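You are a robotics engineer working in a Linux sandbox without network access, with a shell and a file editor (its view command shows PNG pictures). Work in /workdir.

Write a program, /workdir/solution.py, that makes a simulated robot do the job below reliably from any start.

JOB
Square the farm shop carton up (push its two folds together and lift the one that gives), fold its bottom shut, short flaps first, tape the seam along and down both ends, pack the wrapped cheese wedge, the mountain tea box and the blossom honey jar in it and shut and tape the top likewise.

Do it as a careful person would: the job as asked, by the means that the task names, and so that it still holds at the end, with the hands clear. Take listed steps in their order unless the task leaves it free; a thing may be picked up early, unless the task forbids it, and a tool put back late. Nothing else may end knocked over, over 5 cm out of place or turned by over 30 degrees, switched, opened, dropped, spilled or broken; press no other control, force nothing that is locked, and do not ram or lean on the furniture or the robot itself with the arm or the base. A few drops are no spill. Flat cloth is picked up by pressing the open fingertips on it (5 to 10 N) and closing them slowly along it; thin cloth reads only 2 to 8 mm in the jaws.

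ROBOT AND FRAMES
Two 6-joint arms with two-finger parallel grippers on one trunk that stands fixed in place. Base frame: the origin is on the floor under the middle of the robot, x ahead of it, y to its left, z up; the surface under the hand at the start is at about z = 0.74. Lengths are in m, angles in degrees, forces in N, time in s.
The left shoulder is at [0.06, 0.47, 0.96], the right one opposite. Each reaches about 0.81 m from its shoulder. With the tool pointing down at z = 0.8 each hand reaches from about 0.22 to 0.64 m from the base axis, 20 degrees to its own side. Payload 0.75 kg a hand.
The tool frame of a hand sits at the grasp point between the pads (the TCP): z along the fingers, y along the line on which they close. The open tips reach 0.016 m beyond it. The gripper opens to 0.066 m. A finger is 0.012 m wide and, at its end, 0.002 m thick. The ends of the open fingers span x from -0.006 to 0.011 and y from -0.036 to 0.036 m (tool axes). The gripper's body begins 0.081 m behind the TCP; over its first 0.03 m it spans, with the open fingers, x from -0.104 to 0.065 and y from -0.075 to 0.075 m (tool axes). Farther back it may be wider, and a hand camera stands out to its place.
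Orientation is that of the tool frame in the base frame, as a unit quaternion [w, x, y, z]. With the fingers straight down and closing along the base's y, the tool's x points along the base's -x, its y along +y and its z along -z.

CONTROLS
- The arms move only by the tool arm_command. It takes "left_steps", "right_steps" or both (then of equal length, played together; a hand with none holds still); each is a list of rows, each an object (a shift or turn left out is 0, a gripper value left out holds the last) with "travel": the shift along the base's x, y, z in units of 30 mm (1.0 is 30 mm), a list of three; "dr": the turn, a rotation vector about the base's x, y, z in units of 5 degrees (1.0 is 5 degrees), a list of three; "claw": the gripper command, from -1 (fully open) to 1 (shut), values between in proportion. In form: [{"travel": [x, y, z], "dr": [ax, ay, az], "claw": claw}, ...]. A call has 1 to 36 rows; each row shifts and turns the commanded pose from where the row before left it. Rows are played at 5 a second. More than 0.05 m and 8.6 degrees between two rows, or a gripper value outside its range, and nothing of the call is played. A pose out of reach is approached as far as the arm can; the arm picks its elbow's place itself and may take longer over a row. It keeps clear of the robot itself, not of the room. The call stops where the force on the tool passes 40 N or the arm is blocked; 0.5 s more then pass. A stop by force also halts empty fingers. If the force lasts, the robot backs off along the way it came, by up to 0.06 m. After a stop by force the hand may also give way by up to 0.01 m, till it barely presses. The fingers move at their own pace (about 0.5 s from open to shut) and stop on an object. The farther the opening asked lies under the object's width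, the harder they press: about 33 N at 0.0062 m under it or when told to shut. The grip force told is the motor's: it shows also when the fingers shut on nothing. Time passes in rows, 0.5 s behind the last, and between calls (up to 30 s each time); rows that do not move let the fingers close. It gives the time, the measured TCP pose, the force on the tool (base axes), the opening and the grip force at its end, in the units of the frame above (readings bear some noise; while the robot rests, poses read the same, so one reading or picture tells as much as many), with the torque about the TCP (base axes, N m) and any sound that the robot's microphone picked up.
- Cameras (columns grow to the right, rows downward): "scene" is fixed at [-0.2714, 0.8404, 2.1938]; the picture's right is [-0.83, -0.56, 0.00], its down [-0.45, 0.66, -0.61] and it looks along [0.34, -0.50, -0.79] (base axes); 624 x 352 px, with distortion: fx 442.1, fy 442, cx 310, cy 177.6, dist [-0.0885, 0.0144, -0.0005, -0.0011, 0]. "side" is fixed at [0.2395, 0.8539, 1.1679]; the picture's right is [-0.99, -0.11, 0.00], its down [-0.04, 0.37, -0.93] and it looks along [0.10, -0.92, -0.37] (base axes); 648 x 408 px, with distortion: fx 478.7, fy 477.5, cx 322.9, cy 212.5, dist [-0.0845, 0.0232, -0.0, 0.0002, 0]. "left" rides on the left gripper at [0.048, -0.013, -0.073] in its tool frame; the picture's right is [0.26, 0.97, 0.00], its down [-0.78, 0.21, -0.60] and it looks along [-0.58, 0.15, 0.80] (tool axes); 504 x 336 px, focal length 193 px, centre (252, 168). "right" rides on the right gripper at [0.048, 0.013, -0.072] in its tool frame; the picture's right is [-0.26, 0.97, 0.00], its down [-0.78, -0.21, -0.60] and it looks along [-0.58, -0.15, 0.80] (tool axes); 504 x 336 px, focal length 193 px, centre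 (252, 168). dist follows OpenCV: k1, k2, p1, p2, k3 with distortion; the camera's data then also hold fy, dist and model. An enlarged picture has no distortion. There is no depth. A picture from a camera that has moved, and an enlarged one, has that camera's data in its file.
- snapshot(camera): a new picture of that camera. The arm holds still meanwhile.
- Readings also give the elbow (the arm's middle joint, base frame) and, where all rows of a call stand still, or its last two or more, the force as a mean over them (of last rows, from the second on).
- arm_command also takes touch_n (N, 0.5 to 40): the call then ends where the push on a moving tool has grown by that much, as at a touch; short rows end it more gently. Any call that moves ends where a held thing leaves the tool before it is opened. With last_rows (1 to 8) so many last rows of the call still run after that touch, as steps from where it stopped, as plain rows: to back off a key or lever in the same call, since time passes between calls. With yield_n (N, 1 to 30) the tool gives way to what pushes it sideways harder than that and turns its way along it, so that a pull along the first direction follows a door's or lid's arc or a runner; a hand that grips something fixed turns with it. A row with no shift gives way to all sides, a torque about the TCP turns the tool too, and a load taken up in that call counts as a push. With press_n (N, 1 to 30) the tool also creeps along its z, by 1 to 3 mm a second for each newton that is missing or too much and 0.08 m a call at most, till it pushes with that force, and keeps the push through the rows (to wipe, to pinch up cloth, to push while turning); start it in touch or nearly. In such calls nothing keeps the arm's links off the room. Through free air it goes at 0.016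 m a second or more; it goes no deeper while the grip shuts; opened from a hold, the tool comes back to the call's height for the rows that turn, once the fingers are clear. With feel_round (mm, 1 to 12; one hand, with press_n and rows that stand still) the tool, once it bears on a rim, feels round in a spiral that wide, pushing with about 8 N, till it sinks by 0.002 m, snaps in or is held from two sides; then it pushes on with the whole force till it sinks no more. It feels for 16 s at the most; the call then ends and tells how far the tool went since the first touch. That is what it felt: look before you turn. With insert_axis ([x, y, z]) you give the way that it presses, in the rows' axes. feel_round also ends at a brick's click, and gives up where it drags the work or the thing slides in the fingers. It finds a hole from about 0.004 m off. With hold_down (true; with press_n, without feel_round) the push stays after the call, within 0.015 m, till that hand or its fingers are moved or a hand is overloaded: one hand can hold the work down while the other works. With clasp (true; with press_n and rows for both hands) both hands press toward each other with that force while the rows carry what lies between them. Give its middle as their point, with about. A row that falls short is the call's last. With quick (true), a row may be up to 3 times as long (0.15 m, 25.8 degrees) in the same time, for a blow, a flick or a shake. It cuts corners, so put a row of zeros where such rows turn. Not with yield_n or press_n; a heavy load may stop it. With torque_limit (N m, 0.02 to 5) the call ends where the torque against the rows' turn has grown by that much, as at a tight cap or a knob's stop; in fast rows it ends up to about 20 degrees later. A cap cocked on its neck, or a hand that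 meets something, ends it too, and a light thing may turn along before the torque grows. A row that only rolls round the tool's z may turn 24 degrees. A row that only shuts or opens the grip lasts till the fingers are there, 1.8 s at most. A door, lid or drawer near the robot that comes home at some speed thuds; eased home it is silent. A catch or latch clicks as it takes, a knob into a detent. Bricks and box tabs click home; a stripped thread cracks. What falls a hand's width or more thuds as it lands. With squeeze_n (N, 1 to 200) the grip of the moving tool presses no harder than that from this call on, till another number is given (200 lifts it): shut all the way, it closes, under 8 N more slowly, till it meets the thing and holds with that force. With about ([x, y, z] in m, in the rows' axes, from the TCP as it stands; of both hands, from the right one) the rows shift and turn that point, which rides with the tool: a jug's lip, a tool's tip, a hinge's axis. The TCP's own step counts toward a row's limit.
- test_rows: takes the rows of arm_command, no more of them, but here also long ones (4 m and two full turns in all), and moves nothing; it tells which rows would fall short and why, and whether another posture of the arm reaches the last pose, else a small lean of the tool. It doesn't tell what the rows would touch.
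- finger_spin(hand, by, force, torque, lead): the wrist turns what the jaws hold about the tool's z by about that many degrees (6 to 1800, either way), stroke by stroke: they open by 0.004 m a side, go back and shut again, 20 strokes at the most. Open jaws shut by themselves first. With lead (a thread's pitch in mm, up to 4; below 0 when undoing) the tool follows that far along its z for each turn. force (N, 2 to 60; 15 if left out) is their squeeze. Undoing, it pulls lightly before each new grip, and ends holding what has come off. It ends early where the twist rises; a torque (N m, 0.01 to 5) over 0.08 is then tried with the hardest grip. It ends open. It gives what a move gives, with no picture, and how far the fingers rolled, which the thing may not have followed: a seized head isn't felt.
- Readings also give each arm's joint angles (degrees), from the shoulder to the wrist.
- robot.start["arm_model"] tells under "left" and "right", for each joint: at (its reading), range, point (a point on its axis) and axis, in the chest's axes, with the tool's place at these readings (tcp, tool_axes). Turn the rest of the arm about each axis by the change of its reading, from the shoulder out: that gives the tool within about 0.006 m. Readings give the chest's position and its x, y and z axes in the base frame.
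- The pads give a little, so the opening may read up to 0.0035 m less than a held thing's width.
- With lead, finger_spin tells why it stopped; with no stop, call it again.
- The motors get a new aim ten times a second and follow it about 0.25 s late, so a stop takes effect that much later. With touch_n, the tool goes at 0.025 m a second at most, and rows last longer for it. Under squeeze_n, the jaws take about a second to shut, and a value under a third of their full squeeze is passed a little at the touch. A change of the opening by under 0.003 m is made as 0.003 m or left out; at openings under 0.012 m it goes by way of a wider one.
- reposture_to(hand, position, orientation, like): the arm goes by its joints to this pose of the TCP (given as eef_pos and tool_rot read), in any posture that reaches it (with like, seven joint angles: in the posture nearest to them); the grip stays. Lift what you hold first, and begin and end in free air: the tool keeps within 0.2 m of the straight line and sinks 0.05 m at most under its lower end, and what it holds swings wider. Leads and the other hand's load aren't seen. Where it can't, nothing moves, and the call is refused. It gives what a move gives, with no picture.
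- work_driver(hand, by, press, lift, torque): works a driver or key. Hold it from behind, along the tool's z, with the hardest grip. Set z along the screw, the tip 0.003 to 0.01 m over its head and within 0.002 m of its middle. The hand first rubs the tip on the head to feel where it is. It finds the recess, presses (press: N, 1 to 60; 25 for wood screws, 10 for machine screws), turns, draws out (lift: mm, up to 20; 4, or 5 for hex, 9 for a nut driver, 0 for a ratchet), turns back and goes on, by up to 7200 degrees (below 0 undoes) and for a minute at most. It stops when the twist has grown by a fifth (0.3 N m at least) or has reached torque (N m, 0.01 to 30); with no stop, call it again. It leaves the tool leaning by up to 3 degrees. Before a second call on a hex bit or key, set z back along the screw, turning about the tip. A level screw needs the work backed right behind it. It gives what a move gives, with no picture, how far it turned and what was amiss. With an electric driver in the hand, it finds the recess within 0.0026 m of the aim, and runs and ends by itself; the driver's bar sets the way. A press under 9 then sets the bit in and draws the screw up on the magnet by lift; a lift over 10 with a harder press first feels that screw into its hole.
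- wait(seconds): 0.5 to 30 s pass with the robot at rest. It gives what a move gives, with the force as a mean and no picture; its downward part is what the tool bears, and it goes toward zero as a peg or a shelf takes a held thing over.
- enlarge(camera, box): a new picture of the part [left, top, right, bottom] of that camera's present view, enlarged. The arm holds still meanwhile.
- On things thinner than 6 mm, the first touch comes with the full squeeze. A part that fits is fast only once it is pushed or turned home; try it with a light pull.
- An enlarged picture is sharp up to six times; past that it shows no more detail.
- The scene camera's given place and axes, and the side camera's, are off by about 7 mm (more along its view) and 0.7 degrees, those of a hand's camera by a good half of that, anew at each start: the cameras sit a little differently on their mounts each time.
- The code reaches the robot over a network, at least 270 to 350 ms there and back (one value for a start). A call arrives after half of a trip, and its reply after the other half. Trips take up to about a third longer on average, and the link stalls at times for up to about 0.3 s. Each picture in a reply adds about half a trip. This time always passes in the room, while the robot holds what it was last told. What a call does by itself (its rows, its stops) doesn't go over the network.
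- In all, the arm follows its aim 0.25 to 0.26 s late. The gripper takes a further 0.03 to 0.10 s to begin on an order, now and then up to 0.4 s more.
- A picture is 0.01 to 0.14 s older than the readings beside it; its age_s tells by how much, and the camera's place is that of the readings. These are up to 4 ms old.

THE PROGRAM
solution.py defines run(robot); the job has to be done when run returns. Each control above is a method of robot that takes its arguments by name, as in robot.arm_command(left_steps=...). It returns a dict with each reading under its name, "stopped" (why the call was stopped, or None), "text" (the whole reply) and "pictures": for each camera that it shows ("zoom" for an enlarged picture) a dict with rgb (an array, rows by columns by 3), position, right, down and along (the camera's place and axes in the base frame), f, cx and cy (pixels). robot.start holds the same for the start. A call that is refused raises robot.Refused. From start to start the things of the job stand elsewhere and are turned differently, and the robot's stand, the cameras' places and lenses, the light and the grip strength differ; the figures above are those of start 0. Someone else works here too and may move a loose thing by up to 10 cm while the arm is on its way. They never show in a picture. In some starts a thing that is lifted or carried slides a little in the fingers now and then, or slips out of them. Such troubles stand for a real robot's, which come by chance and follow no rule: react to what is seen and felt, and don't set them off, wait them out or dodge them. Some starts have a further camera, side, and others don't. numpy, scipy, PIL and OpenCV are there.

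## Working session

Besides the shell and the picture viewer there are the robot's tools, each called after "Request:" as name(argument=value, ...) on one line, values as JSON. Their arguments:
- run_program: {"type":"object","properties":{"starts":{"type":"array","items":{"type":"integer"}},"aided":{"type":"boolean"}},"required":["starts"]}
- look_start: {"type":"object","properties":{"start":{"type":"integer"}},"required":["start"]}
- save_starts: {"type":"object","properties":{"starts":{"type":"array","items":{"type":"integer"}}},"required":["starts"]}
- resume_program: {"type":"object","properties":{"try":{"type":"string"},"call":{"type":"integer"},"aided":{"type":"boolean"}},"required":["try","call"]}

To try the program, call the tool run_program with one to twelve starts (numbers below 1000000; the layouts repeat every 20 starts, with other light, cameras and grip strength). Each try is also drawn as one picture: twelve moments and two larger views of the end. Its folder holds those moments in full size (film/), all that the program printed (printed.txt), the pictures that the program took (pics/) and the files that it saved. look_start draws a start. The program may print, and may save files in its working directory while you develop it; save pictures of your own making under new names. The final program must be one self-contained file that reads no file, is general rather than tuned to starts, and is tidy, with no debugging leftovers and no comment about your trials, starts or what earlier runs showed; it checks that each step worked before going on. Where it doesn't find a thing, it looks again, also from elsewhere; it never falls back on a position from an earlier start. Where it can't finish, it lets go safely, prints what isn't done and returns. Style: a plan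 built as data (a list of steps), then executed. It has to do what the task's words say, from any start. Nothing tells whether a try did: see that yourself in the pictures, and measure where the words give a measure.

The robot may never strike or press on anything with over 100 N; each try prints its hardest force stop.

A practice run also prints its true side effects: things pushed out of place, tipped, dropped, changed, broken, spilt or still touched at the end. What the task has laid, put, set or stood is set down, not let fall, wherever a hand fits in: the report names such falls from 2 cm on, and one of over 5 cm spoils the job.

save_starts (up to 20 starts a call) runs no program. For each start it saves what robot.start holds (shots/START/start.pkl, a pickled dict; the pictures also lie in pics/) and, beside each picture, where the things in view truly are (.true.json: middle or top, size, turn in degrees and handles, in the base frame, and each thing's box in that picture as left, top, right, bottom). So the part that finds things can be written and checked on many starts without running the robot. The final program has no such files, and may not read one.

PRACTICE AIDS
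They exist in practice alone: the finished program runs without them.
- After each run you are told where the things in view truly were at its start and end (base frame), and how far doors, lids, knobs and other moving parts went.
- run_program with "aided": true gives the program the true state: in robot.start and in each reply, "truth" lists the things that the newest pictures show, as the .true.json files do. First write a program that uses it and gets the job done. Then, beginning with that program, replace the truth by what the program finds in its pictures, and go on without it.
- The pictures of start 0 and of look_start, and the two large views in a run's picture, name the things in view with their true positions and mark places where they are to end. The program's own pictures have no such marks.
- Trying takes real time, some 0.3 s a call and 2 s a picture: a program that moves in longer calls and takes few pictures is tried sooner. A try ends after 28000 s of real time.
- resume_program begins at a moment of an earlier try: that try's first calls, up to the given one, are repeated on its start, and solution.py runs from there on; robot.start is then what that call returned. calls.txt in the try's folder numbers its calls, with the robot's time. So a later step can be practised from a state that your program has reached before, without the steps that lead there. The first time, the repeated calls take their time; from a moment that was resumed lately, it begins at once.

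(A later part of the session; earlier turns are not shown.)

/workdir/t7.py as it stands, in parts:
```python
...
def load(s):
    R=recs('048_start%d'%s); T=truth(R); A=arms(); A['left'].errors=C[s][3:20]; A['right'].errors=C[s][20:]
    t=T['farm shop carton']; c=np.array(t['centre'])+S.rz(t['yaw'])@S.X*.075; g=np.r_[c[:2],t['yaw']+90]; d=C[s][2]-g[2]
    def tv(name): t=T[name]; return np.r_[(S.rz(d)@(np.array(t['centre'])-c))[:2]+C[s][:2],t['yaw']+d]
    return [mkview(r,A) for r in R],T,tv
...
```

```bash
cd /workdir; cat src/a_geom.py; grep -v TEXT runs/066_start10/log.txt | cut -c1-130 | awk '/^== /{k=$2} k==9||k==10||k==21||k==22' | grep -v '^  File\|^    [a-z]\|^Trace\|^ *[~^]' | sed 's/  */ /g'
```

```text
"""Squares, tapes, packs and closes the farm shop carton with a two-armed robot.

The robot calibrates its arms on the flat carton, finds every thing by fitting a model's outline
to the pictures of its hand cameras, and works through PLAN, checking each step as it goes.
Lengths are in metres, angles in degrees, forces in newtons.
"""
import itertools
from dataclasses import dataclass, field, replace

import cv2
import numpy as np
from scipy.ndimage import binary_fill_holes, map_coordinates
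from scipy.optimize import least_squares
from scipy.spatial import ConvexHull
from scipy.spatial.transform import Rotation


class Failed(Exception):
    """A step could not be done, or its check showed that it had not worked."""


# ---------------------------------------------------------------------------------------------
# Geometry
# ---------------------------------------------------------------------------------------------

X, Y, Z = np.eye(3)
DOWN = np.diag([-1.0, 1.0, -1.0])       # fingers straight down, closing along y
TABLE = 0.74
SIDES = {"left": 1, "right": -1}


def vec(*values):
    return np.array(values, float)


def sin(angle):
    return np.sin(np.radians(angle))


def cos(angle):
    return np.cos(np.radians(angle))


def norm(v):
    return float(np.linalg.norm(v))


def wrap(angle, period=360):
    return (angle + period / 2) % period - period / 2


def heading(v):
    return float(np.degrees(np.arctan2(v[1], v[0])))


def rx(angle):
    c, s = cos(angle), sin(angle)
    return np.array([[1, 0, 0], [0, c, -s], [0, s, c]])


def ry(angle):
    c, s = cos(angle), sin(angle)
    return np.array([[c, 0, s], [0, 1, 0], [-s, 0, c]])


def rz(angle):
    c, s = cos(angle), sin(angle)
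    return np.array([[c, -s, 0], [s, c, 0], [0, 0, 1]])


def turn(rotation_vector):
    return cv2.Rodrigues(np.radians(np.asarray(rotation_vector, float)))[0]


def turn_of(matrix):
    return np.degrees(Rotation.from_matrix(matrix).as_rotvec())


def leaning(toward, tilt, yaw):
    """A hand turned by yaw whose fingers lean from the vertical by tilt, toward a heading."""
    return turn(tilt * vec(sin(toward), -cos(toward), 0)) @ rz(yaw) @ DOWN


def block(xs, ys, zs):
    return np.array(list(itertools.product(xs, ys, zs)), float)


def rounded(xs, ys, zs, radius):
    """A block with rounded edges."""
    ball = block((-1, 0, 1), (-1, 0, 1), (-1, 0, 1))
    ball = ball[ball.any(1)]
    cores = block(*((low + radius, high - radius) for low, high in (xs, ys, zs)))
    points = (cores[:, None] + radius * ball / np.linalg.norm(ball, axis=1, keepdims=True)).reshape(-1, 3)
    return points[ConvexHull(points).vertices]


def drum(x, y, radius, zs, corners=24):
    angles = np.arange(corners) * 360 / corners
    return np.array([[x + radius * cos(a), y + radius * sin(a), z] for z in zs for a in angles])


@dataclass(frozen=True)
class Pose:
    """A pose of a tool; as a waypoint it may also set the opening and a force to push with."""
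    p: np.ndarray
    R: np.ndarray
    opening: float = None
    push: np.ndarray = field(default_factory=lambda: np.zeros(3))

    def __add__(self, shift):
        return replace(self, p=self.p + shift)

    def __matmul__(self, inner):
        return replace(inner, p=self.place(inner.p), R=self.R @ inner.R)

    def but(self, **changes):
        return replace(self, **changes)

    def place(self, points):
        return np.asarray(points) @ self.R.T + self.p

    def back(self, distance):
        return self + self.R[:, 2] * -distance

    @property
    def inverted(self):
        return Pose(-self.p @ self.R, self.R.T)


# ---------------------------------------------------------------------------------------------
# The arms' kinematics and the shape of a hand
# ---------------------------------------------------------------------------------------------

SHOULDER = {"left": vec(0.06, 0.47, 0.96), "right": vec(0.06, -0.47, 0.96)}
JOINT_SIGN = {"left": vec(-1, 1, 1, -1, 1, -1), "right": np.ones(6)}
UPPER_ARM, FOREARM, HAND = vec(0.0596, 0, 0.3), 0.3, 0.1997
EASY_RANGE = vec((-120, 120), (-40, 66), (28, 146), (-160, 160), (13, 112), (-162, 162))
STRETCH = 0.6                           # the farthest that a wrist gets from its shoulder
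WIDE = 0.066
TIP = vec(0.0025, 0, 0.016)             # midway between the two fingertips
HAND_POINTS = np.concatenate([
    block([-0.003, 0.008], [-0.035, 0.035], [0.016]),                   # fingertips
    block([-0.012, 0.016], [-0.044, 0.044], [-0.006]),
    block([-0.024, 0.024], [-0.059, 0, 0.059], [-0.04]),                # knuckles
    block([-0.03, 0.03], [-0.076, -0.038, 0, 0.038, 0.076], [-0.078]),  # rail
    block([-0.115, -0.07], [-0.022, 0.022], [-0.1, -0.143]),            # camera bracket
    block([-0.035, 0.035], [-0.035, 0.035], [-0.14, -0.2])])            # wrist


def chain(side, q):
    """The tool's pose, and a point on each joint's axis with that axis, for joint angles q."""
    base = rz(q[0])
    upper = base @ ry(q[1])
    fore = upper @ ry(q[2] - 90)
    rolled = fore @ rx(q[3])
    hand = rolled @ ry(q[4])
    shoulder = SHOULDER[side]
    elbow = shoulder + upper @ UPPER_ARM
    wrist = elbow + fore[:, 0] * FOREARM
    pose = Pose(wrist + hand[:, 0] * HAND, hand @ rx(q[5]) @ ry(90))
    points = np.array([shoulder, shoulder, elbow, wrist, wrist, wrist])
    return pose, points, np.array([Z, base[:, 1], base[:, 1], fore[:, 0], rolled[:, 1], hand[:, 0]])


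def forward(side, q):
    return chain(side, q)[0]


def inverse(side, pose):
    """The joint angles for a pose, with the elbow up and the wrist bent down; None if too far."""
    w = pose.p - pose.R[:, 2] * HAND - SHOULDER[side]
    out, upper = np.hypot(w[0], w[1]), norm(UPPER_ARM)
    spread = (upper ** 2 + w @ w - FOREARM ** 2) / (2 * upper * norm(w))
    if spread > 1:
        return None
    slant = np.degrees(np.arctan2(out, w[2]) - np.arccos(spread))
    q1, q2 = heading(w), slant - heading(UPPER_ARM[[2, 0]])
    pitch = heading([out - upper * sin(slant), upper * cos(slant) - w[2]])
    m = (rz(q1) @ ry(pitch)).T @ pose.R @ ry(-90)
    q5 = np.degrees(np.arccos(np.clip(m[0, 0], -1, 1)))
    return vec(q1, q2, pitch + 90 - q2, heading([-m[2, 0], m[1, 0]]), q5, heading([m[0, 2], m[0, 1]]))


def reachable(side, *poses):
    """Whether the arm takes these poses with room to spare in every joint."""
    joints = [inverse(side, pose) for pose in poses]
    return all(q is not None and (q > EASY_RANGE[:, 0]).all() and (q < EASY_RANGE[:, 1]).all()
               for q in joints)


def tips_at(point, R, spot=TIP, **more):
    """The pose that puts a spot of the hand, by default between the fingertips, on a point."""
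    return Pose(np.asarray(point, float) - R @ spot, R, **more)


def lowest(pose):
    return pose.place(HAND_POINTS)[:, 2].min()


def raised(side, pose, height):
    """The pose lifted till no part of the hand is below a height, and drawn in to stay in reach."""
    pose = pose + Z * max(0, height - lowest(pose))
    outward = (pose.back(HAND).p - SHOULDER[side]) * (1, 1, 0)
    rise = pose.back(HAND).p[2] - SHOULDER[side][2]
    return pose + outward * min(0, np.sqrt(max(STRETCH ** 2 - rise ** 2, 0)) / norm(outward) - 1)


== 9 tape the bottom's far end (call 166)
 GUN c170 roller(tool) [0.157 0.035 0.121] droop 42 err mm [ 3. 10. 0.] [ 3. 11. -1.]
c172 137 -48 f0.0 ez -9 M 0.2 w19 at [135 8 -57] psi 78 ax [ 1 -4] C [360 -16] -19 
c174 125 -48 f6.5 ez -2 M -1.1 w20 at [123 9 -51] psi 80 ax [ 1 -4] C [353 -18] -18 : rip
c176 125 -29 f7.0 ez -4 M -1.0 w20 at [123 10 -34] psi 80 ax [ 2 -4] C [352 -18] -18 : rip
c178 125 -11 f7.0 ez -1 M -0.9 w20 at [122 13 -13] psi 80 ax [ 2 -4] C [352 -18] -18 : rip
c180 125 24 f0.0 ez -10 M 0.1 w19 at [140 14 15] psi 73 ax [ 0 -4] C [353 -18] -18 
c182 106 24 f0.0 ez -10 M 0.4 w19 at [116 12 14] psi 66 ax [ 1 -3] C [352 -18] -18 
c184 106 12 f12.0 ez -24 M -0.7 w20 at [122 -4 -12] psi 67 ax [1 0] C [352 -18] -18 
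c186 106 24 f0.0 ez -9 M 0.2 w19 at [115 13 14] psi 66 ax [ 1 -3] C [352 -18] -18 
c188 99 24 f0.0 ez -9 M 0.4 w19 at [108 14 13] psi 67 ax [ 1 -3] C [352 -18] -18 
c190 99 12 f12.0 ez -20 M -0.7 w20 at [123 0 -8] psi 66 ax [ 1 -1] C [352 -18] -18 : rip
c192 99 24 f0.0 ez -7 M 0.4 w19 at [107 11 16] psi 66 ax [ 0 -2] C [352 -18] -18 
c194 92 24 f0.0 ez -7 M 0.2 w19 at [101 13 15] psi 66 ax [ 1 -3] C [352 -18] -18 
c196 92 12 f12.0 ez -0 M -0.7 w19 at [105 10 10] psi 66 ax [ 2 -3] C [352 -18] -18 
c198 92 24 f0.0 ez -5 M 0.4 w19 at [98 12 17] psi 67 ax [ 0 -3] C [352 -18] -18 
c200 78 24 f0.0 ez -9 M 0.4 w19 at [83 11 13] psi 67 ax [ 1 -3] C [352 -18] -18 
c202 78 12 f10.0 ez 2 M -0.6 w19 at [86 12 11] psi 67 ax [ 2 -3] C [352 -18] -18 : rip
c204 62 12 f10.0 ez -0 M -0.5 w19 at [81 10 12] psi 64 ax [ 2 -3] C [352 -18] -18 
c206 46 12 f10.0 ez -2 M -0.5 w19 at [71 8 12] psi 63 ax [ 2 -3] C [352 -18] -18 : rip
c208 30 12 f10.0 ez -2 M -0.3 w19 at [53 9 11] psi 63 ax [ 3 -3] C [352 -18] -18 
== 10 tape the bottom's seam and near end (call 209)
c211 30 12 f10.0 ez -1 M -0.5 w20 at [53 5 11] psi 63 ax [ 2 -2] C [353 -16] -18 
c213 11 12 f10.0 ez -2 M -0.5 w20 at [33 9 12] psi 61 ax [ 2 -3] C [353 -16] -18 : rip
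c215 -8 12 f10.0 ez -3 M -0.7 w20 at [14 9 11] psi 58 ax [ 3 -2] C [353 -16] -18 : rip
c217 -28 12 f10.0 ez -3 M -0.8 w20 at [-8 8 12] psi 53 ax [ 3 -2] C [353 -16] -18 : rip
c219 -47 12 f10.0 ez -5 M -0.9 w20 at [-25 2 11] psi 49 ax [3 1] C [353 -16] -18 : rip
c221 -66 12 f10.0 ez -5 M -0.8 w20 at [-46 6 12] psi 44 ax [3 0] C [353 -16] -18 : rip
c223 -85 12 f10.0 ez -4 M -0.7 w20 at [-71 7 12] psi 41 ax [3 0] C [353 -16] -18 : rip
c228 -135 5 f0.0 ez -1 M 0.6 w19 at [-134 9 -6] psi 33 ax [ 0 -1] C [352 -19] -18 : rip, rip
c230 -137 -12 f0.0 ez -0 M 0.5 w19 at [-134 8 -26] psi 20 ax [ 1 -1] C [352 -19] -18 
c232 -125 -12 f6.0 ez -3 M 1.1 w19 at [-131 -29 -29] psi 19 ax [-9 -1] C [355 -18] -18 : rip
c234 -125 -32 f6.0 ez 1 M 1.0 w19 at [-133 -30 -48] psi 20 ax [-9 -1] C [355 -18] -18 
c236 -125 -52 f6.0 ez 2 M 1.0 w19 at [-132 -29 -65] psi 19 ax [-9 -1] C [355 -18] -18 
c238 -137 -52 f0.0 ez -1 M 0.1 w19 at [-143 -27 -73] psi 21 ax [-9 0] C [353 -19] -18 
c240 -137 -12 f0.0 ez -8 M 0.2 w19 at [-144 -24 -38] psi 21 ax [-9 0] C [353 -19] -18 
c242 -125 -12 f7.5 ez -1 M 1.1 w20 at [-132 -33 -30] psi 20 ax [-10 -1] C [356 -18] -18 
c244 -125 -32 f7.5 ez 1 M 1.0 w20 at [-133 -34 -46] psi 19 ax [-10 -1] C [356 -18] -18 
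c246 -137 -32 f0.0 ez 2 M 0.1 w19 at [-143 -27 -48] psi 21 ax [-9 0] C [353 -19] -18 
c248 -137 -12 f0.0 ez -3 M 0.2 w19 at [-141 -16 -29] psi 20 ax [-9 0] C [353 -19] -18 
c250 -125 -12 f7.2 ez -2 M 1.2 w19 at [-133 -25 -29] psi 20 ax [-11 -1] C [355 -18] -18 
c252 -125 -32 f7.2 ez 2 M 1.0 w19 at [-132 -25 -44] psi 19 ax [-11 -1] C [355 -18] -18 
c254 -137 -32 f0.0 ez 2 M 0.1 w19 at [-145 -19 -48] psi 21 ax [-10 0] C [353 -19] -18 
c256 -137 -12 f0.0 ez -7 M 0.3 w19 at [-143 -39 -34] psi 20 ax [-11 1] C [353 -19] -18 
c258 -125 -12 f7.2 ez -1 M 1.1 w19 at [-131 -44 -26] psi 19 ax [-11 -1] C [355 -18] -18 
c260 -125 -32 f7.2 ez 2 M 1.0 w19 at [-133 -44 -43] psi 19 ax [-11 -1] C [356 -19] -18 
c262 -137 -32 f0.0 ez 3 M 0.0 w19 at [-145 -39 -47] psi 21 ax [-11 0] C [353 -20] -18 
c264 -137 -12 f0.0 ez 3 M 0.1 w19 at [-142 -10 -27] psi 21 ax [-11 0] C [353 -20] -18 
c266 -125 -12 f7.2 ez -1 M 1.1 w19 at [-132 -17 -27] psi 19 ax [-11 -1] C [355 -19] -18 
c268 -125 -32 f7.2 ez 4 M 1.0 w19 at [-133 -19 -40] psi 19 ax [-11 -1] C [355 -19] -18 : rip
c270 -125 -52 f7.2 ez 3 M 1.0 w19 at [-132 -21 -61] psi 18 ax [-12 -1] C [355 -19] -18 
c272 -125 -50 f2.0 ez -6 M 0.1 w19 at [-140 -18 -59] psi 55 ax [-9 7] C [354 -20] -18 : snap
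== 21 tape the top's far end (call 399)
 GUN c403 roller(tool) [0.158 0.035 0.121] droop 42 err mm [ 4. 10. -0.] [ 3. 11. -1.]
c405 137 -48 f0.0 ez -6 M -0.3 w19 at [-130 -1 36] psi 105 ax [ 2 -4] C [381 -8] 163 
c407 125 -48 f6.5 ez -3 M -1.4 w22 at [-123 -1 40] psi 106 ax [ 1 -4] C [381 -8] 163 
c409 137 -48 f0.0 ez -8 M 0.3 w20 at [-122 -5 33] psi 106 ax [ 2 -3] C [381 -8] 163 
c411 137 -48 f0.0 ez -7 M 0.3 w20 at [-122 -5 33] psi 106 ax [ 2 -3] C [381 -8] 163 
c413 125 -48 f8.1 ez -4 M -1.6 w23 at [-118 -1 36] psi 104 ax [ 1 -4] C [381 -8] 163 : rip
c415 125 -29 f8.8 ez -12 M -1.5 w23 at [-117 4 47] psi 104 ax [ 1 -2] C [381 -8] 163 : snap, rip
c417 125 -11 f8.8 ez -15 M -1.3 w24 at [-116 8 63] psi 105 ax [1 0] C [381 -8] 163 : rip
c419 125 24 f0.0 ez -12 M 0.1 w19 at [-107 -1 99] psi 107 ax [ 2 -2] C [381 -8] 163 
c421 106 24 f0.0 ez -9 M 0.0 w19 at [-84 -6 100] psi 114 ax [ 2 -2] C [381 -8] 163 
c423 106 12 f12.0 ez 1 M -0.5 w19 at [-89 -9 101] psi 115 ax [ 0 -3] C [381 -8] 163 : rip
c425 106 24 f0.0 ez -9 M 0.1 w19 at [-83 -6 101] psi 114 ax [ 2 -2] C [381 -8] 163 
c427 92 24 f0.0 ez -8 M 0.2 w19 at [-68 -8 100] psi 113 ax [ 2 -3] C [381 -8] 163 
c429 92 12 f10.0 ez 2 M -0.7 w19 at [-72 -12 100] psi 114 ax [ 1 -3] C [381 -8] 163 : rip
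c431 71 12 f10.0 ez -1 M -0.8 w19 at [-68 -6 101] psi 118 ax [ 0 -2] C [381 -8] 163 
c433 51 12 f10.0 ez -1 M -0.8 w19 at [-49 -6 101] psi 118 ax [ 0 -2] C [381 -8] 163 : rip
c435 30 12 f10.0 ez -1 M -0.8 w19 at [-26 -6 100] psi 118 ax [ 0 -2] C [381 -8] 163 : rip
== 22 tape the top's seam and near end (call 436)
c438 30 12 f10.0 ez -1 M -0.8 w19 at [-25 -6 100] psi 118 ax [ 0 -2] C [381 -8] 163 
c440 11 12 f10.0 ez -1 M -0.7 w19 at [ -4 -7 101] psi 120 ax [ 0 -2] C [381 -8] 163 : rip, rip
c442 -8 12 f10.0 ez -0 M -0.6 w19 at [ 19 -5 101] psi 122 ax [ 1 -1] C [381 -8] 163 : rip
c444 -28 12 f10.0 ez -6 M -0.9 w20 at [ 29 -6 101] psi 129 ax [0 0] C [381 -8] 163 
c446 -47 12 f10.0 ez -4 M -0.7 w20 at [ 56 -12 100] psi 131 ax [0 0] C [381 -8] 163 : rip, rip
c448 -66 12 f10.0 ez -5 M -0.8 w20 at [ 75 -13 101] psi 136 ax [0 0] C [381 -8] 163 : rip
c450 -85 12 f10.0 ez -3 M -0.8 w20 at [ 98 -15 101] psi 140 ax [0 1] C [381 -8] 163 : rip
c455 -135 5 f0.0 ez -2 M 0.6 w19 at [169 -11 77] psi 146 ax [ 4 -1] C [381 -8] 163 : rip
c457 -137 -12 f0.0 ez 0 M 0.6 w19 at [170 -10 62] psi 148 ax [ 4 -1] C [381 -8] 163 
c459 -125 -12 f6.0 ez -4 M 0.7 w19 at [135 -6 73] psi 153 ax [ 5 -1] C [381 -8] 163 
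c461 -137 -12 f0.0 ez -5 M 0.1 w19 at [171 -9 59] psi 149 ax [ 4 -1] C [381 -8] 163 
c463 -137 -12 f0.0 ez -4 M 0.1 w19 at [172 -12 59] psi 149 ax [ 3 -1] C [381 -8] 163 
c465 -125 -12 f7.5 ez -2 M 0.8 w19 at [134 -6 77] psi 154 ax [ 5 -2] C [381 -8] 163 
c467 -137 -12 f0.0 ez -8 M 0.0 w19 at [171 -8 55] psi 149 ax [ 4 -1] C [381 -8] 163 
c469 -137 -12 f0.0 ez -1 M 0.0 w19 at [170 -18 60] psi 148 ax [ 4 -1] C [381 -8] 163 
c471 -125 -12 f7.2 ez -4 M 0.8 w19 at [134 -13 74] psi 154 ax [ 6 -1] C [381 -8] 163 
c473 -137 -12 f0.0 ez -6 M 0.2 w19 at [172 -20 58] psi 149 ax [ 4 -1] C [381 -8] 163 
c475 -137 -12 f0.0 ez -12 M 0.5 w19 at [169 2 54] psi 149 ax [4 0] C [381 -8] 163 
c477 -125 -12 f7.2 ez -4 M 0.8 w19 at [133 4 76] psi 154 ax [ 6 -1] C [381 -8] 163 : rip
c479 -125 -32 f7.2 ez -4 M 0.7 w19 at [134 4 56] psi 154 ax [ 6 -1] C [381 -8] 163 
c481 -125 -52 f7.2 ez -0 M 0.6 w19 at [134 5 39] psi 154 ax [ 6 -2] C [381 -8] 163 
c483 -137 -52 f0.0 ez -7 M -0.5 w18 at [148 3 28] psi 152 ax [5 1] C [381 -8] 163 
c485 -137 -12 f0.0 ez -8 M 0.2 w19 at [165 -29 57] psi 149 ax [ 4 -1] C [381 -8] 163 
c487 -125 -12 f7.2 ez -2 M 0.9 w19 at [134 -23 75] psi 154 ax [ 5 -2] C [381 -8] 163 
c489 -125 -32 f7.2 ez -1 M 0.7 w19 at [134 -22 57] psi 154 ax [ 6 -1] C [381 -8] 163 
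c491 -137 -32 f0.0 ez -9 M 0.0 w19 at [170 -26 34] psi 149 ax [4 0] C [381 -8] 163 
c493 -137 -12 f0.0 ez -11 M 0.3 w19 at [169 14 54] psi 149 ax [5 0] C [381 -8] 163 
c495 -125 -12 f7.2 ez -3 M 0.8 w19 at [133 14 76] psi 154 ax [ 6 -1] C [381 -8] 163 
c497 -125 -32 f7.2 ez -1 M 0.8 w19 at [134 16 58] psi 154 ax [ 7 -1] C [381 -8] 163 
c499 -137 -32 f0.0 ez -6 M -0.1 w19 at [167 12 39] psi 149 ax [5 0] C [381 -8] 163 
c501 -137 -12 f0.0 ez -2 M 0.1 w19 at [166 -36 60] psi 149 ax [ 4 -1] C [381 -8] 163 
c503 -125 -12 f7.8 ez -3 M 1.0 w19 at [134 -30 74] psi 154 ax [ 6 -1] C [381 -8] 163 
c505 -125 -32 f7.8 ez -1 M 0.8 w19 at [139 -5 56] psi 154 ax [13 0] C [381 -8] 163 
c507 -137 -32 f0.0 ez -8 M 0.1 w19 at [175 -8 33] psi 148 ax [11 2] C [381 -8] 163 
c509 -137 -12 f0.0 ez -12 M 0.3 w19 at [174 20 51] psi 149 ax [11 2] C [381 -8] 163 
c511 -125 -12 f9.0 ez -2 M 1.0 w19 at [138 21 76] psi 155 ax [13 0] C [381 -8] 163 
c513 -125 -32 f9.0 ez -2 M 0.8 w19 at [139 23 58] psi 154 ax [14 0] C [381 -8] 163 
c515 -137 -32 f0.0 ez -8 M 0.0 w18 at [173 16 36] psi 149 ax [11 2] C [381 -8] 163 
<run_path>.Failed: the tape would not stick
```

```bash
cd /workdir; grep -E 'TRUE|carton \[|^== ' runs/066_start10/log.txt | cut -c1-170 | sed 's/  */ /g'; cat sub.py; cat runs/066_start10/calls.txt | tail -3 | cut -c1-200; python3 -c "
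import pickle
r=[];f=open('runs/066_start10/views.pkl','rb')
try:
    while 1: r.append(pickle.load(f))
except EOFError: pass
t=r[-2]['truth']
for k,v in t.items(): print(k, {a:b for a,b in v.items() if a not in ('name','box')})
" | cut -c1-260
```

```text
== 9 tape the bottom's far end (call 166)
== 10 tape the bottom's seam and near end (call 209)
== 11 put the tape gun back (call 276)
== 12 shot (call 285)
 TRUE c289 [ 0.351 -0.014 0.866] hd -17.3 Zz -1.00 th 92 bbf=90 btf=2 fbf=90 lbf=95 rbf=96
 carton [ 0.355 -0.008 -16.82 87.676 83.913 82.999 84.987 79.51 ] support [0.77]
== 13 turn the carton upright (call 292)
 TRUE c304 [ 0.361 -0.02 0.792] hd -18.7 Zz 1.00 th 92 bbf=90 fbf=90 lbf=94 rbf=93
 carton [ 0.364 -0.013 -18.104 91.324 -0.995 -0.802 2.361 0.433] support [0.91]
== 14 spread the top's long flaps (call 304)
 TRUE c313 [ 0.357 -0.021 0.792] hd -19.1 Zz 1.00 th 92 bbf=90 btf=-34 fbf=90 ftf=-32 rbf=93
 carton [ 0.36 -0.014 -18.641 91.08 -32.345 -0.85 -33.378 1.372] support [0.91]
== 15 pack the cheese wedge (call 313)
 TRUE c330 [ 0.359 -0.002 0.792] hd -20.6 Zz 1.00 th 92 bbf=90 btf=-34 fbf=90 ftf=-31 lbf=90 rbf=93
 carton [ 0.362 0.004 -20.283 91.407 -31.943 -0.466 -33.078 1.418] support [0.87]
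== 16 pack the tea box (call 330)
 TRUE c347 [ 0.359 -0.002 0.792] hd -20.7 Zz 1.00 th 92 bbf=90 btf=-34 fbf=90 ftf=-31 lbf=90 rbf=90
 carton [ 0.362 0.005 -20.376 91.481 -31.963 -0.35 -32.923 0.708] support [0.89]
== 17 pack the honey jar (call 347)
 TRUE c364 [ 0.359 -0.002 0.792] hd -20.7 Zz 1.00 th 92 bbf=90 btf=-34 fbf=90 ftf=-31 lbf=90 rbf=90
 carton [ 0.362 0.005 -20.339 91.276 -31.954 -0.353 -33.096 0.574] support [0.89]
== 18 fold the top's short flaps (call 364)
 TRUE c372 [ 0.359 -0. 0.792] hd -20.9 Zz 1.00 th 92 bbf=90 btf=-34 fbf=90 ftf=-31 lbf=90 ltf=80 rbf=90 rtf=80
 carton [ 0.363 0.006 -20.401 91.837 -31.936 80.061 -33.122 80.565] support [0.91]
== 19 fold the top's long flaps (call 372)
== 20 take the tape gun (call 384)
== 21 tape the top's far end (call 399)
== 22 tape the top's seam and near end (call 436)
def sub(p,a,b,n=1):
    p='/workdir/src/'+[f for f in __import__('os').listdir('/workdir/src') if f.startswith(p)][0]
    s=open(p).read(); assert s.count(a)>=1,(p,a); open(p,'w').write(s.replace(a,b) if n==0 else s.replace(a,b,n))
def block(p,start,end,new):
    p='/workdir/src/'+[f for f in __import__('os').listdir('/workdir/src') if f.startswith(p)][0]
    s=open(p).read(); a=s.index(start); b=s.index(end,a+1) if end else len(s); open(p,'w').write(s[:a]+new+s[b:])
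514 1242.3 s snapshot
515 1244.6 s arm_command
516 1244.9 s snapshot
farm shop carton {'centre': [0.359, -0.081, 0.792], 'size': [0.22, 0.101, 0.004], 'yaw': 163.0, 'tilt': 90, 'foot_top_z': [0.742, 0.843]}
wrapped cheese wedge {'centre': [0.439, -0.038, 0.767], 'size': [0.12, 0.052, 0.04], 'yaw': -110.0, 'tilt': 0, 'foot_top_z': [0.747, 0.787]}
inside {'top': [0.381, -0.008, 0.748], 'size': [0.208, 0.138], 'yaw': 163.0}
mountain tea box {'centre': [0.318, 0.012, 0.767], 'size': [0.11, 0.052, 0.04], 'yaw': -105.0, 'tilt': 0, 'foot_top_z': [0.747, 0.787]}
blossom honey jar {'centre': [0.38, -0.01, 0.774], 'size': [0.052, 0.052, 0.062], 'yaw': 105.0, 'tilt': 0, 'foot_top_z': [0.743, 0.805]}
right top flap {'centre': [0.312, 0.011, 0.839], 'handles': [[0.341, 0.002, 0.84]], 'moves': 'turns', 'axis': [0.32, 0.95, 0.0], 'pivot': [0.276, 0.024, 0.839], 'now': 89.7, 'shut_open': [90.0, 0.0]}
right wall {'centre': [0.276, 0.024, 0.792], 'moves': 'turns', 'axis': [0.0, 0.0, -1.0], 'pivot': [0.254, -0.048, 0.792], 'now': 92.1, 'shut_open': [90.0, 0.0]}
red tape gun {'centre': [0.406, -0.544, 0.769], 'size': [0.307, 0.125, 0.058], 'yaw': 13.0, 'tilt': 0, 'foot_top_z': [0.74, 0.798], 'handles': [[0.319, -0.582, 0.769]]}
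back top flap {'centre': [0.397, 0.028, 0.845], 'handles': [[0.389, -0.001, 0.846]], 'moves': 'turns', 'axis': [0.96, -0.29, 0.0], 'pivot': [0.408, 0.064, 0.843], 'now': 87.7, 'shut_open': [90.0, 0.0]}
front top flap {'centre': [0.37, -0.045, 0.844], 'handles': [[0.378, -0.016, 0.844]], 'moves': 'turns', 'axis': [-0.96, 0.29, 0.0], 'pivot': [0.359, -0.081, 0.843], 'now': 89.1, 'shut_open': [90.0, 0.0]}
right bottom flap {'centre': [0.312, 0.011, 0.745], 'handles': [[0.333, -0.021, 0.745]], 'moves': 'turns', 'axis': [-0.32, -0.95, 0.0], 'pivot': [0.276, 0.024, 0.746], 'now': 89.7, 'shut_open': [90.0, 0.0]}
back wall {'centre': [0.408, 0.064, 0.792], 'moves': 'turns', 'axis': [0.0, 0.0, -1.0], 'pivot': [0.302, 0.094, 0.792], 'now': 87.9, 'shut_open': [90.0, 0.0]}
back bottom flap {'centre': [0.397, 0.028, 0.742], 'handles': [[0.354, 0.009, 0.742]], 'moves': 'turns', 'axis': [-0.96, 0.29, 0.0], 'pivot': [0.408, 0.064, 0.742], 'now': 90.0, 'shut_open': [90.0, 0.0]}
front bottom flap {'centre': [0.37, -0.045, 0.742], 'handles': [[0.412, -0.026, 0.742]], 'moves': 'turns', 'axis': [0.96, -0.29, 0.0], 'pivot': [0.359, -0.081, 0.742], 'now': 90.0, 'shut_open': [90.0, 0.0]}
left top flap {'centre': [0.454, -0.028, 0.839], 'handles': [[0.426, -0.019, 0.84]], 'moves': 'turns', 'axis': [-0.32, -0.95, 0.0], 'pivot': [0.491, -0.04, 0.839], 'now': 89.6, 'shut_open': [90.0, 0.0]}
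left bottom flap {'centre': [0.454, -0.028, 0.745], 'handles': [[0.434, 0.004, 0.745]], 'moves': 'turns', 'axis': [0.32, 0.95, 0.0], 'pivot': [0.491, -0.04, 0.746], 'now': 89.7, 'shut_open': [90.0, 0.0]}
```

```bash
cd /workdir; cat src/c_vision.py
```

```text
# ---------------------------------------------------------------------------------------------
# Seeing: pictures, and fitting a thing's outline to them
# ---------------------------------------------------------------------------------------------

COLOURS = {     # ranges of hue (degrees) and saturation
    "card": ((24, 39), (0.23, 0.58)),
    "yellow": ((38.5, 70), (0.2, 0.64)),
    "gold": ((33.5, 58), (0.55, 1)),
    "green": ((85, 175), (0.13, 1)),
    "red": ((-15, 14), (0.42, 1)),
    "tape": ((17, 37), (0.57, 1))}
LABELLED = ("yellow", "green")          # things of these colours bear white print
PLATFORM = block([-0.2, 0.19], [-0.66, 0.66], [0.79, 0.835])


class View:
    """A picture from a hand camera, with its colours made neutral and the robot masked out."""

    def __init__(self, arm, picture):
        self.arm, self.joints, self.tool = arm, arm.joints, arm.pose
        self.on_hand = mounting(arm, picture)
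        self.focal, self.centre = picture["f"], vec(picture["cx"], picture["cy"]) - 0.5
        rgb = cv2.GaussianBlur(picture["rgb"].astype(np.float32), (0, 0), 0.6) + 1
        tints = (rgb / rgb.mean(2, keepdims=True))[(rgb.min(2) > 50) & (rgb.max(2) < 235)][::7]
        cast = np.ones(3)
        for within in (0.2, 0.1, 0.05):
            cast = np.median(np.r_[[cast], tints[np.abs(tints - cast).max(1) < within]], axis=0)
        rgb = (rgb / cast).astype(np.float32)
        hue, self.saturation, self.value = cv2.split(cv2.cvtColor(rgb, cv2.COLOR_RGB2HSV))
        self.hue, self.chroma = wrap(hue), rgb - rgb.mean(2, keepdims=True)
        finger = np.r_[block([-0.006, 0.011], [-0.003, 0.005], [0.018]),
                       block([-0.028, 0.028], [0.003, 0.029], [-0.045])] + Y * arm.opening / 2
        self.known = self.value > 35
        for solid in (self.tool.place(finger), self.tool.place(finger * (1, -1, 1)), PLATFORM):
            self.known &= ~self.cover([solid])
        self.maps = {}

    def camera(self, errors=None):
        """The camera's true pose, by the arm's known errors or by trial ones."""
        errors = self.arm.errors if errors is None else errors
        tool = true_pose(self.arm.side, self.joints, errors)
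        return Pose(tool.place(self.on_hand.p + errors[CAMERA_SHIFT]),
                    tool.R @ turn(errors[CAMERA_TURN]) @ self.on_hand.R)

    def project(self, points, camera=None):
        camera = camera or self.camera()
        local = (points - camera.p) @ camera.R
        return self.centre + self.focal * local[..., :2] / np.maximum(local[..., 2:], 0.005)

    def on_level(self, pixel, height):
        """The point at a given height that a pixel shows."""
        camera = self.camera()
        ray = camera.R @ np.r_[(pixel - self.centre) / self.focal, 1]
        return camera.p + ray * (height - camera.p[2]) / min(ray[2], -0.01)

    def cover(self, solids, camera=None):
        """The pixels that convex solids cover."""
        camera = camera or self.camera()
        mask = np.zeros(self.value.shape, np.uint8)
        for corners in solids:
            depth = (corners - camera.p) @ camera.R[:, 2] - 0.005
            cuts = [a + (b - a) * da / (da - db) for a, da in zip(corners[depth > 0], depth[depth > 0])
                    for b, db in zip(corners[depth <= 0], depth[depth <= 0])]
            if depth.max() > 0:
                pixels = self.project(np.array([*corners[depth > 0], *cuts]), camera)
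                cv2.fillConvexPoly(mask, cv2.convexHull(np.int32(pixels * 4)), 1, shift=2)
        return mask > 0

    def evidence(self, colour):
        """For each pixel 1 where it has the colour, -1 where it has not and 0 where it is hidden."""
        if colour not in self.maps:
            hues, saturations = COLOURS[colour]
            mask = ((hues[0] < self.hue) & (self.hue < hues[1]) & (self.value > (25 if colour == "red" else 42))
                    & (saturations[0] < self.saturation) & (self.saturation <= saturations[1]))
            mask = cv2.medianBlur(mask.astype(np.uint8), 3) > 0
            if colour in LABELLED:
                mask = binary_fill_holes(mask)
            telling = (self.value > 65 * (colour != "red")) & ((self.value < 240) | (colour not in LABELLED))
            self.maps[colour] = np.where(mask, 1, -1 * telling).astype(np.float32) * self.known
        return self.maps[colour]


def sample(image, pixels):
    return map_coordinates(image, [pixels[..., 1], pixels[..., 0]], order=1)


def outline(view, parts, camera):
    """Points on the outline of convex parts: the two corners that each lies between, its share of
    the way from one to the other, its outward normal in the picture and its part's colour."""
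    rows, first = [], 0
    covers = {colour: view.cover([c for other, c in parts if other == colour], camera).astype(np.float32)
              for colour in {colour for colour, _ in parts}}
    for colour, corners in parts:
        pixels = view.project(corners, camera)
        hull = cv2.convexHull(pixels.astype(np.float32), returnPoints=False)[:, 0]
        ahead = (corners - camera.p) @ camera.R[:, 2] > 0.01
        for a, b in zip(hull, np.roll(hull, -1)):
            side = pixels[b] - pixels[a]
            count = min(int(norm(side) / 6 + 0.7), 60) * (ahead[a] and ahead[b])
            rows += [(first + a, first + b, (k + 0.5) / count, side[1] / norm(side), -side[0] / norm(side),
                      list(COLOURS).index(colour)) for k in range(count)]
        first += len(corners)
    rows = np.array(rows).reshape(-1, 6)
    beyond = view.project(points_of(rows, parts), camera) + 3 * rows[:, 3:5]
    for colour, cover in covers.items():
        rows[(rows[:, 5] == list(COLOURS).index(colour)) & (sample(cover, beyond) > 0.5), 5] = -1
    return rows[rows[:, 5] >= 0]


def points_of(rows, parts):
    corners = np.concatenate([corners for _, corners in parts])
    a, b, share = corners[rows[:, 0].astype(int)], corners[rows[:, 1].astype(int)], rows[:, 2:3]
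    return a + (b - a) * share


def match_edges(view, parts, camera, reach):
    """The outline's points that have an edge of their colour within reach (pixels), where those
    edges lie, and how many points are in plain sight."""
    rows = outline(view, parts, camera)
    pixels, normals = view.project(points_of(rows, parts), camera), rows[:, 3:5]
    steps = np.arange(-reach - 3, reach + 4)
    lines = pixels[:, None] + steps[:, None] * normals[:, None]
    profile = np.zeros(lines.shape[:2])
    for k in np.unique(rows[:, 5]):
        profile[rows[:, 5] == k] = sample(view.evidence(list(COLOURS)[int(k)]), lines[rows[:, 5] == k])
    pairs = (profile[:, 1:] + profile[:, :-1]) / 2
    strength = np.minimum(pairs[:, :-5], -pairs[:, 5:])
    best = (np.minimum(strength, 0.7) - 0.2 * np.abs(steps[3:-3]) / reach).argmax(1)
    found = strength[np.arange(len(rows)), best] > 0.5
    near = steps[3:-3][best, None] + np.arange(-3.5, 3.6, 0.5)
    lines = pixels[:, None] + near[..., None] * normals[:, None]
    tones = np.stack([sample(view.chroma[..., k], lines) for k in range(3)], axis=2)
    change = np.linalg.norm(tones[:, 2:] - tones[:, :-2], axis=2)
    weight = np.maximum(change - 0.5 * change.max(1, keepdims=True, initial=0), 0) + 1e-9
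    edges = pixels + normals * ((weight * near[:, 1:-1]).sum(1) / weight.sum(1))[:, None]
    in_sight = np.abs(profile[:, [reach, -reach - 1]]).min(1) > 0.9
    return rows[found], edges[found], int((in_sight | found).sum())


@dataclass
class Fit:
    values: np.ndarray
    matched: np.ndarray     # by view: points of the outline that lie on an edge
    in_sight: np.ndarray    # by view: points of the outline that are not hidden

    @property
    def support(self):
        return self.matched.sum() / (self.in_sight.sum() + 5)


def fit_outline(views, shape, guess, spread, reaches=(14, 7, 3), cameras=None):
    """Adjusts the values of shape(values), a list of (colour, corners), till its outline lies on
    the views' edges. spread says how far each value is likely to be from its guess."""
    fixed = [view.camera() for view in views]
    cameras = cameras or (lambda _: fixed)
    guess, spread = np.asarray(guess, float), np.asarray(spread, float)

    def misses(scaled):
        values = guess + scaled * spread
        parts = shape(values)
        return [((view.project(points_of(rows, parts), camera) - edges) * rows[:, 3:5]).sum(1)
                for view, camera, (rows, edges, _) in zip(views, cameras(values), matches)]

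    def costs(scaled):
        pixels = np.concatenate(misses(scaled))
        return np.r_[pixels / (1 + (pixels / slack) ** 2) ** 0.35, 2 * scaled]

    scaled = np.zeros(len(guess))
    for reach in reaches:
        values, slack = guess + scaled * spread, reach / 3
        parts = shape(values)
        matches = [match_edges(view, parts, camera, reach) for view, camera in zip(views, cameras(values))]
        scaled = least_squares(costs, scaled, max_nfev=5).x
    return Fit(guess + scaled * spread, np.array([(np.abs(m) < 1.5).sum() for m in misses(scaled)]),
               np.array([count for _, _, count in matches]))


def covered(views, parts):
    """The evidence for the parts' colours in all the pixels that they cover."""
    return np.concatenate([view.evidence(colour)[view.cover([c for other, c in parts if other == colour])]
                           for view in views for colour in {colour for colour, _ in parts}])


def overlap(views, parts):
    evidence = covered(views, parts)
    return evidence.sum() / (evidence.size + 100)


def blobs(view, colour, height):
    """Where over the table the larger patches of a colour lie, if they are at a given height."""
    _, _, stats, middles = cv2.connectedComponentsWithStats((view.evidence(colour) > 0).astype(np.uint8))
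    order = [k for k in np.argsort(-stats[:, 4]) if k and stats[k, 4] > 60]
    spots = [view.on_level(middles[k], height) for k in order]
    return [spot[:2] for spot in spots if 0.15 < spot[0] < 0.8 and -0.9 < spot[1] < 0.55][:5]


# ---------------------------------------------------------------------------------------------
# The things of the job
# ---------------------------------------------------------------------------------------------

LENGTH, WIDTH, FLAP, BOARD = 0.22, 0.15, 0.075, 0.003       # the carton's inner measures
LONG_HINGE, SHORT_HINGE = 0.051, 0.047                      # from its middle along its height
FLAT = 2.3                                                  # its corner's angle while it lies flat
UPRIGHT, BOTTOM_UP = 0.7925, 0.8665                         # its middle's height, on its bottom or on flaps
LYING = np.array([Y, Z, X]).T


def carton_parts(frame, corner, upper=(0, 0, 0, 0), lower=0):
    """The carton's walls and flaps. The frame's x is along its length and z toward the upper flaps,
    whose angles are given in the order -y, +x, +y, -x; corner is the angle between its walls."""
    across = vec(-cos(corner), sin(corner), 0) * WIDTH / 2
    posts = [s * X * LENGTH / 2 + t * across for s, t in ((-1, -1), (1, -1), (1, 1), (-1, 1))]
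    solids = []
    for k, angle in enumerate(upper):
        start, end = posts[k], posts[(k + 1) % 4]
        length, hinge = norm(end - start), (LONG_HINGE, SHORT_HINGE)[k % 2]
        wall = Pose(start, rz(heading(end - start)))
        solids.append(wall.place(block([0, length], [-BOARD, 0], [-hinge, hinge])))
        flap = block([BOARD, length - BOARD], [-BOARD / 2, BOARD / 2], [0, FLAP])
        for end, fold in ((1, angle), (-1, lower)):
            solids.append(wall.place((flap @ rx(fold) + vec(0, -BOARD / 2, hinge)) * (1, 1, end)))
    return [("card", frame.place(solid)) for solid in solids]


def lying_frame(x, y, yaw, corner):
    return Pose(vec(x, y, TABLE + BOARD + sin(corner) * WIDTH / 2), rz(yaw) @ LYING)


def lying_carton(values):
    return carton_parts(lying_frame(*values), values[3])


def table_frame(place):
    return Pose(vec(place[0], place[1], TABLE), rz(place[2]))


@dataclass(eq=False)
class Thing:
    """A rigid thing on the table; its place is its x, y and yaw."""
    name: str
    parts: list                 # (colour, corners) in its own frame; it is spotted by the first
    turns: range                # the yaws from which it is fitted
    room: np.ndarray            # half its length, half its width, and its height
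    grip: np.ndarray = None     # where the TCP holds it, in its own frame
    grip_turns: tuple = None    # the hand's yaws about it
    grip_width: float = None

    def shape(self, place):
        return self.posed(table_frame(place))

    def posed(self, frame):
        return [(colour, frame.place(corners)) for colour, corners in self.parts]

    def footprint(self, place):
        return table_frame(place).place(block(np.linspace(-1, 1, 7), (-1, 0, 1), [0]) * self.room)

    def touches(self, place, points, margin):
        frame = table_frame(place)
        return bool((np.abs((points - frame.p) @ frame.R) < self.room + margin).all(1).any())


CHEESE = Thing("cheese wedge", [("yellow", np.r_[block([-0.0595], [-0.0265, 0.0265], [0, 0.038]),
                                                 block([0.0595], [-0.012, 0.012], [0, 0.038])])],
               range(0, 360, 20), vec(0.06, 0.026, 0.04), vec(-0.008, 0, 0.03), (0, 180), 0.04)
TEA = Thing("tea box", [("green", block([-0.0545, 0.0545], [-0.0255, 0.0255], [0, 0.039]))],
            range(0, 180, 20), vec(0.055, 0.026, 0.04), vec(0, 0, 0.03), (0, 180), 0.051)
JAR = Thing("honey jar", [("gold", drum(0, 0, 0.021, [0.043, 0.062]))],
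            range(1), vec(0.026, 0.026, 0.062), vec(0, 0, 0.05), tuple(range(0, 360, 30)), 0.043)
HANDLE = rounded((-0.192, -0.0575), (-0.039, -0.015), (0.012, 0.046), 0.006)
GUN = Thing("tape gun", [("red", drum(0, 0, 0.0364, [0.053, 0.054])), ("tape", drum(0, 0, 0.0538, [0.004, 0.054])),
                         ("red", HANDLE)],
            range(0, 360, 15), vec(0.19, 0.075, 0.06), vec(-0.0817, -0.027, 0.019), (180, 187, 173, 194), 0.023)
FLAT_CARTON = Thing("flat carton", [(colour, corners - Z * TABLE) for colour, corners in lying_carton((0, 0, 0, FLAT))],
                    range(-90, 90, 15), vec(0.127, 0.187, 0.012))
GOODS = (CHEESE, TEA, JAR)
ROLLER = vec(0.1053, -0.0618, 0.029)    # the middle of the gun's roller, in the gun's frame
ROLLER_RADIUS = 0.012


def likely_places(views, thing):
    """Rough places of a thing, by how well it would cover patches of its colour, the best first."""
    colour, corners = thing.parts[0]
    shifts = block(*[(-0.05, 0, 0.05) if thing is FLAT_CARTON else [0]] * 2, [0])
    places = [np.r_[spot, yaw] + shift for spot in blobs(views[0], colour, TABLE + corners[:, 2].mean())
              for shift in shifts for yaw in thing.turns]
    scores = np.array([covered(views, thing.shape(place)).sum() for place in places])
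    return [places[k] for k in np.argsort(-scores)[:5] if scores[k] > 0]


def search(views, thing, known=None):
    """The place of a thing as the views show it, or None if its outline has too little support.
    Of yaws that look alike, it gives the one nearest to that of a known place."""
    def shape(values):
        return thing.posed(table_frame(values) + Z * values[3])

    def filled(fit):
        return overlap(views, [part for part in shape(fit.values) if part[0] == thing.parts[0][0]])

    guesses = likely_places(views, thing) + ([] if known is None else [known])
    fits = [fit_outline(views, shape, np.r_[place, 0], (0.05, 0.05, 30, 0.003), (20, 10, 5, 3)) for place in guesses]
    fits = [fit for fit in fits if fit.support > 0.55 and filled(fit) > 0.3 and abs(fit.values[3]) < 0.012]
    if not fits:
        return None
    x, y, yaw, _ = max(fits, key=lambda fit: (3 * fit.matched - fit.in_sight).sum()).values
    near = 0 if known is None else known[2]
    return vec(x, y, near + wrap(yaw - near, thing.turns.stop - thing.turns.start))


def calibrate(rig, views, guess):
    """Finds both arms' errors, and the flat carton's place, from views of that carton."""
    def errors(values, side):
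        return values[3:].reshape(2, -1)[list(SIDES).index(side)]

    fit = fit_outline(views, FLAT_CARTON.shape,
                      np.r_[guess, 0 * ERROR_SPREAD, 0 * ERROR_SPREAD],
                      np.r_[0.05, 0.05, 10, ERROR_SPREAD, ERROR_SPREAD], (40, 25, 15, 8, 4, 3, 3),
                      lambda values: [view.camera(errors(values, view.arm.side)) for view in views])
    for side in SIDES:
        rig[side].errors = errors(fit.values, side)
        rig[side].aim = rig[side].pose
    return fit


# ---------------------------------------------------------------------------------------------
# Choosing where to look from
# ---------------------------------------------------------------------------------------------

GAZE = ry(-16)                          # its z is the middle of what a hand camera sees past the fingers
PARK = {side: Pose(vec(0.3, 0.42 * s, 1.06), rz(-10 * s) @ DOWN, WIDE) for side, s in SIDES.items()}


def looking_at(arm, target, distance, toward, tilt, yaw):
    """The pose in which a hand's camera sees a target along a line that leans toward a heading."""
    sight = leaning(toward, tilt, yaw)
    return tips_at(target - sight[:, 2] * distance, sight @ GAZE.T, arm.camera.p, opening=WIDE)


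def viewpoints(arm, target, distances, floor):
    """All poses on a coarse grid from which a hand's camera has a clear view of a target."""
    poses = []
    for way in itertools.product(distances, range(0, 360, 30), (8, 25, 42), range(0, 360, 30)):
        pose = looking_at(arm, target, *way)
        points = pose.place(HAND_POINTS)
        if (points[:, 2].min() > floor and points[:, 0].max() < 0.56 and pose.place(arm.camera.p)[0] > 0.2
                and reachable(arm.side, pose)):
            poses.append(pose)
    return poses


def most_varied(arm, poses, count):
    """So many of the poses, starting with the nearest, that their joint angles differ most."""
    joints = np.array([inverse(arm.side, pose) for pose in poses])
    gaps = np.linalg.norm((joints[:, None] - joints) * (1.5, 1.5, 1.5, 1, 1, 0.5), axis=2)
    chosen = [int(np.abs(joints - arm.joints).max(1).argmin())]
    while len(chosen) < count:
        chosen.append(int(gaps[chosen].min(0).argmax()))
    tour = [chosen.pop(0)]
    while chosen:
        tour.append(chosen.pop(gaps[tour[-1], chosen].argmin()))
    return [poses[k] for k in tour]
```

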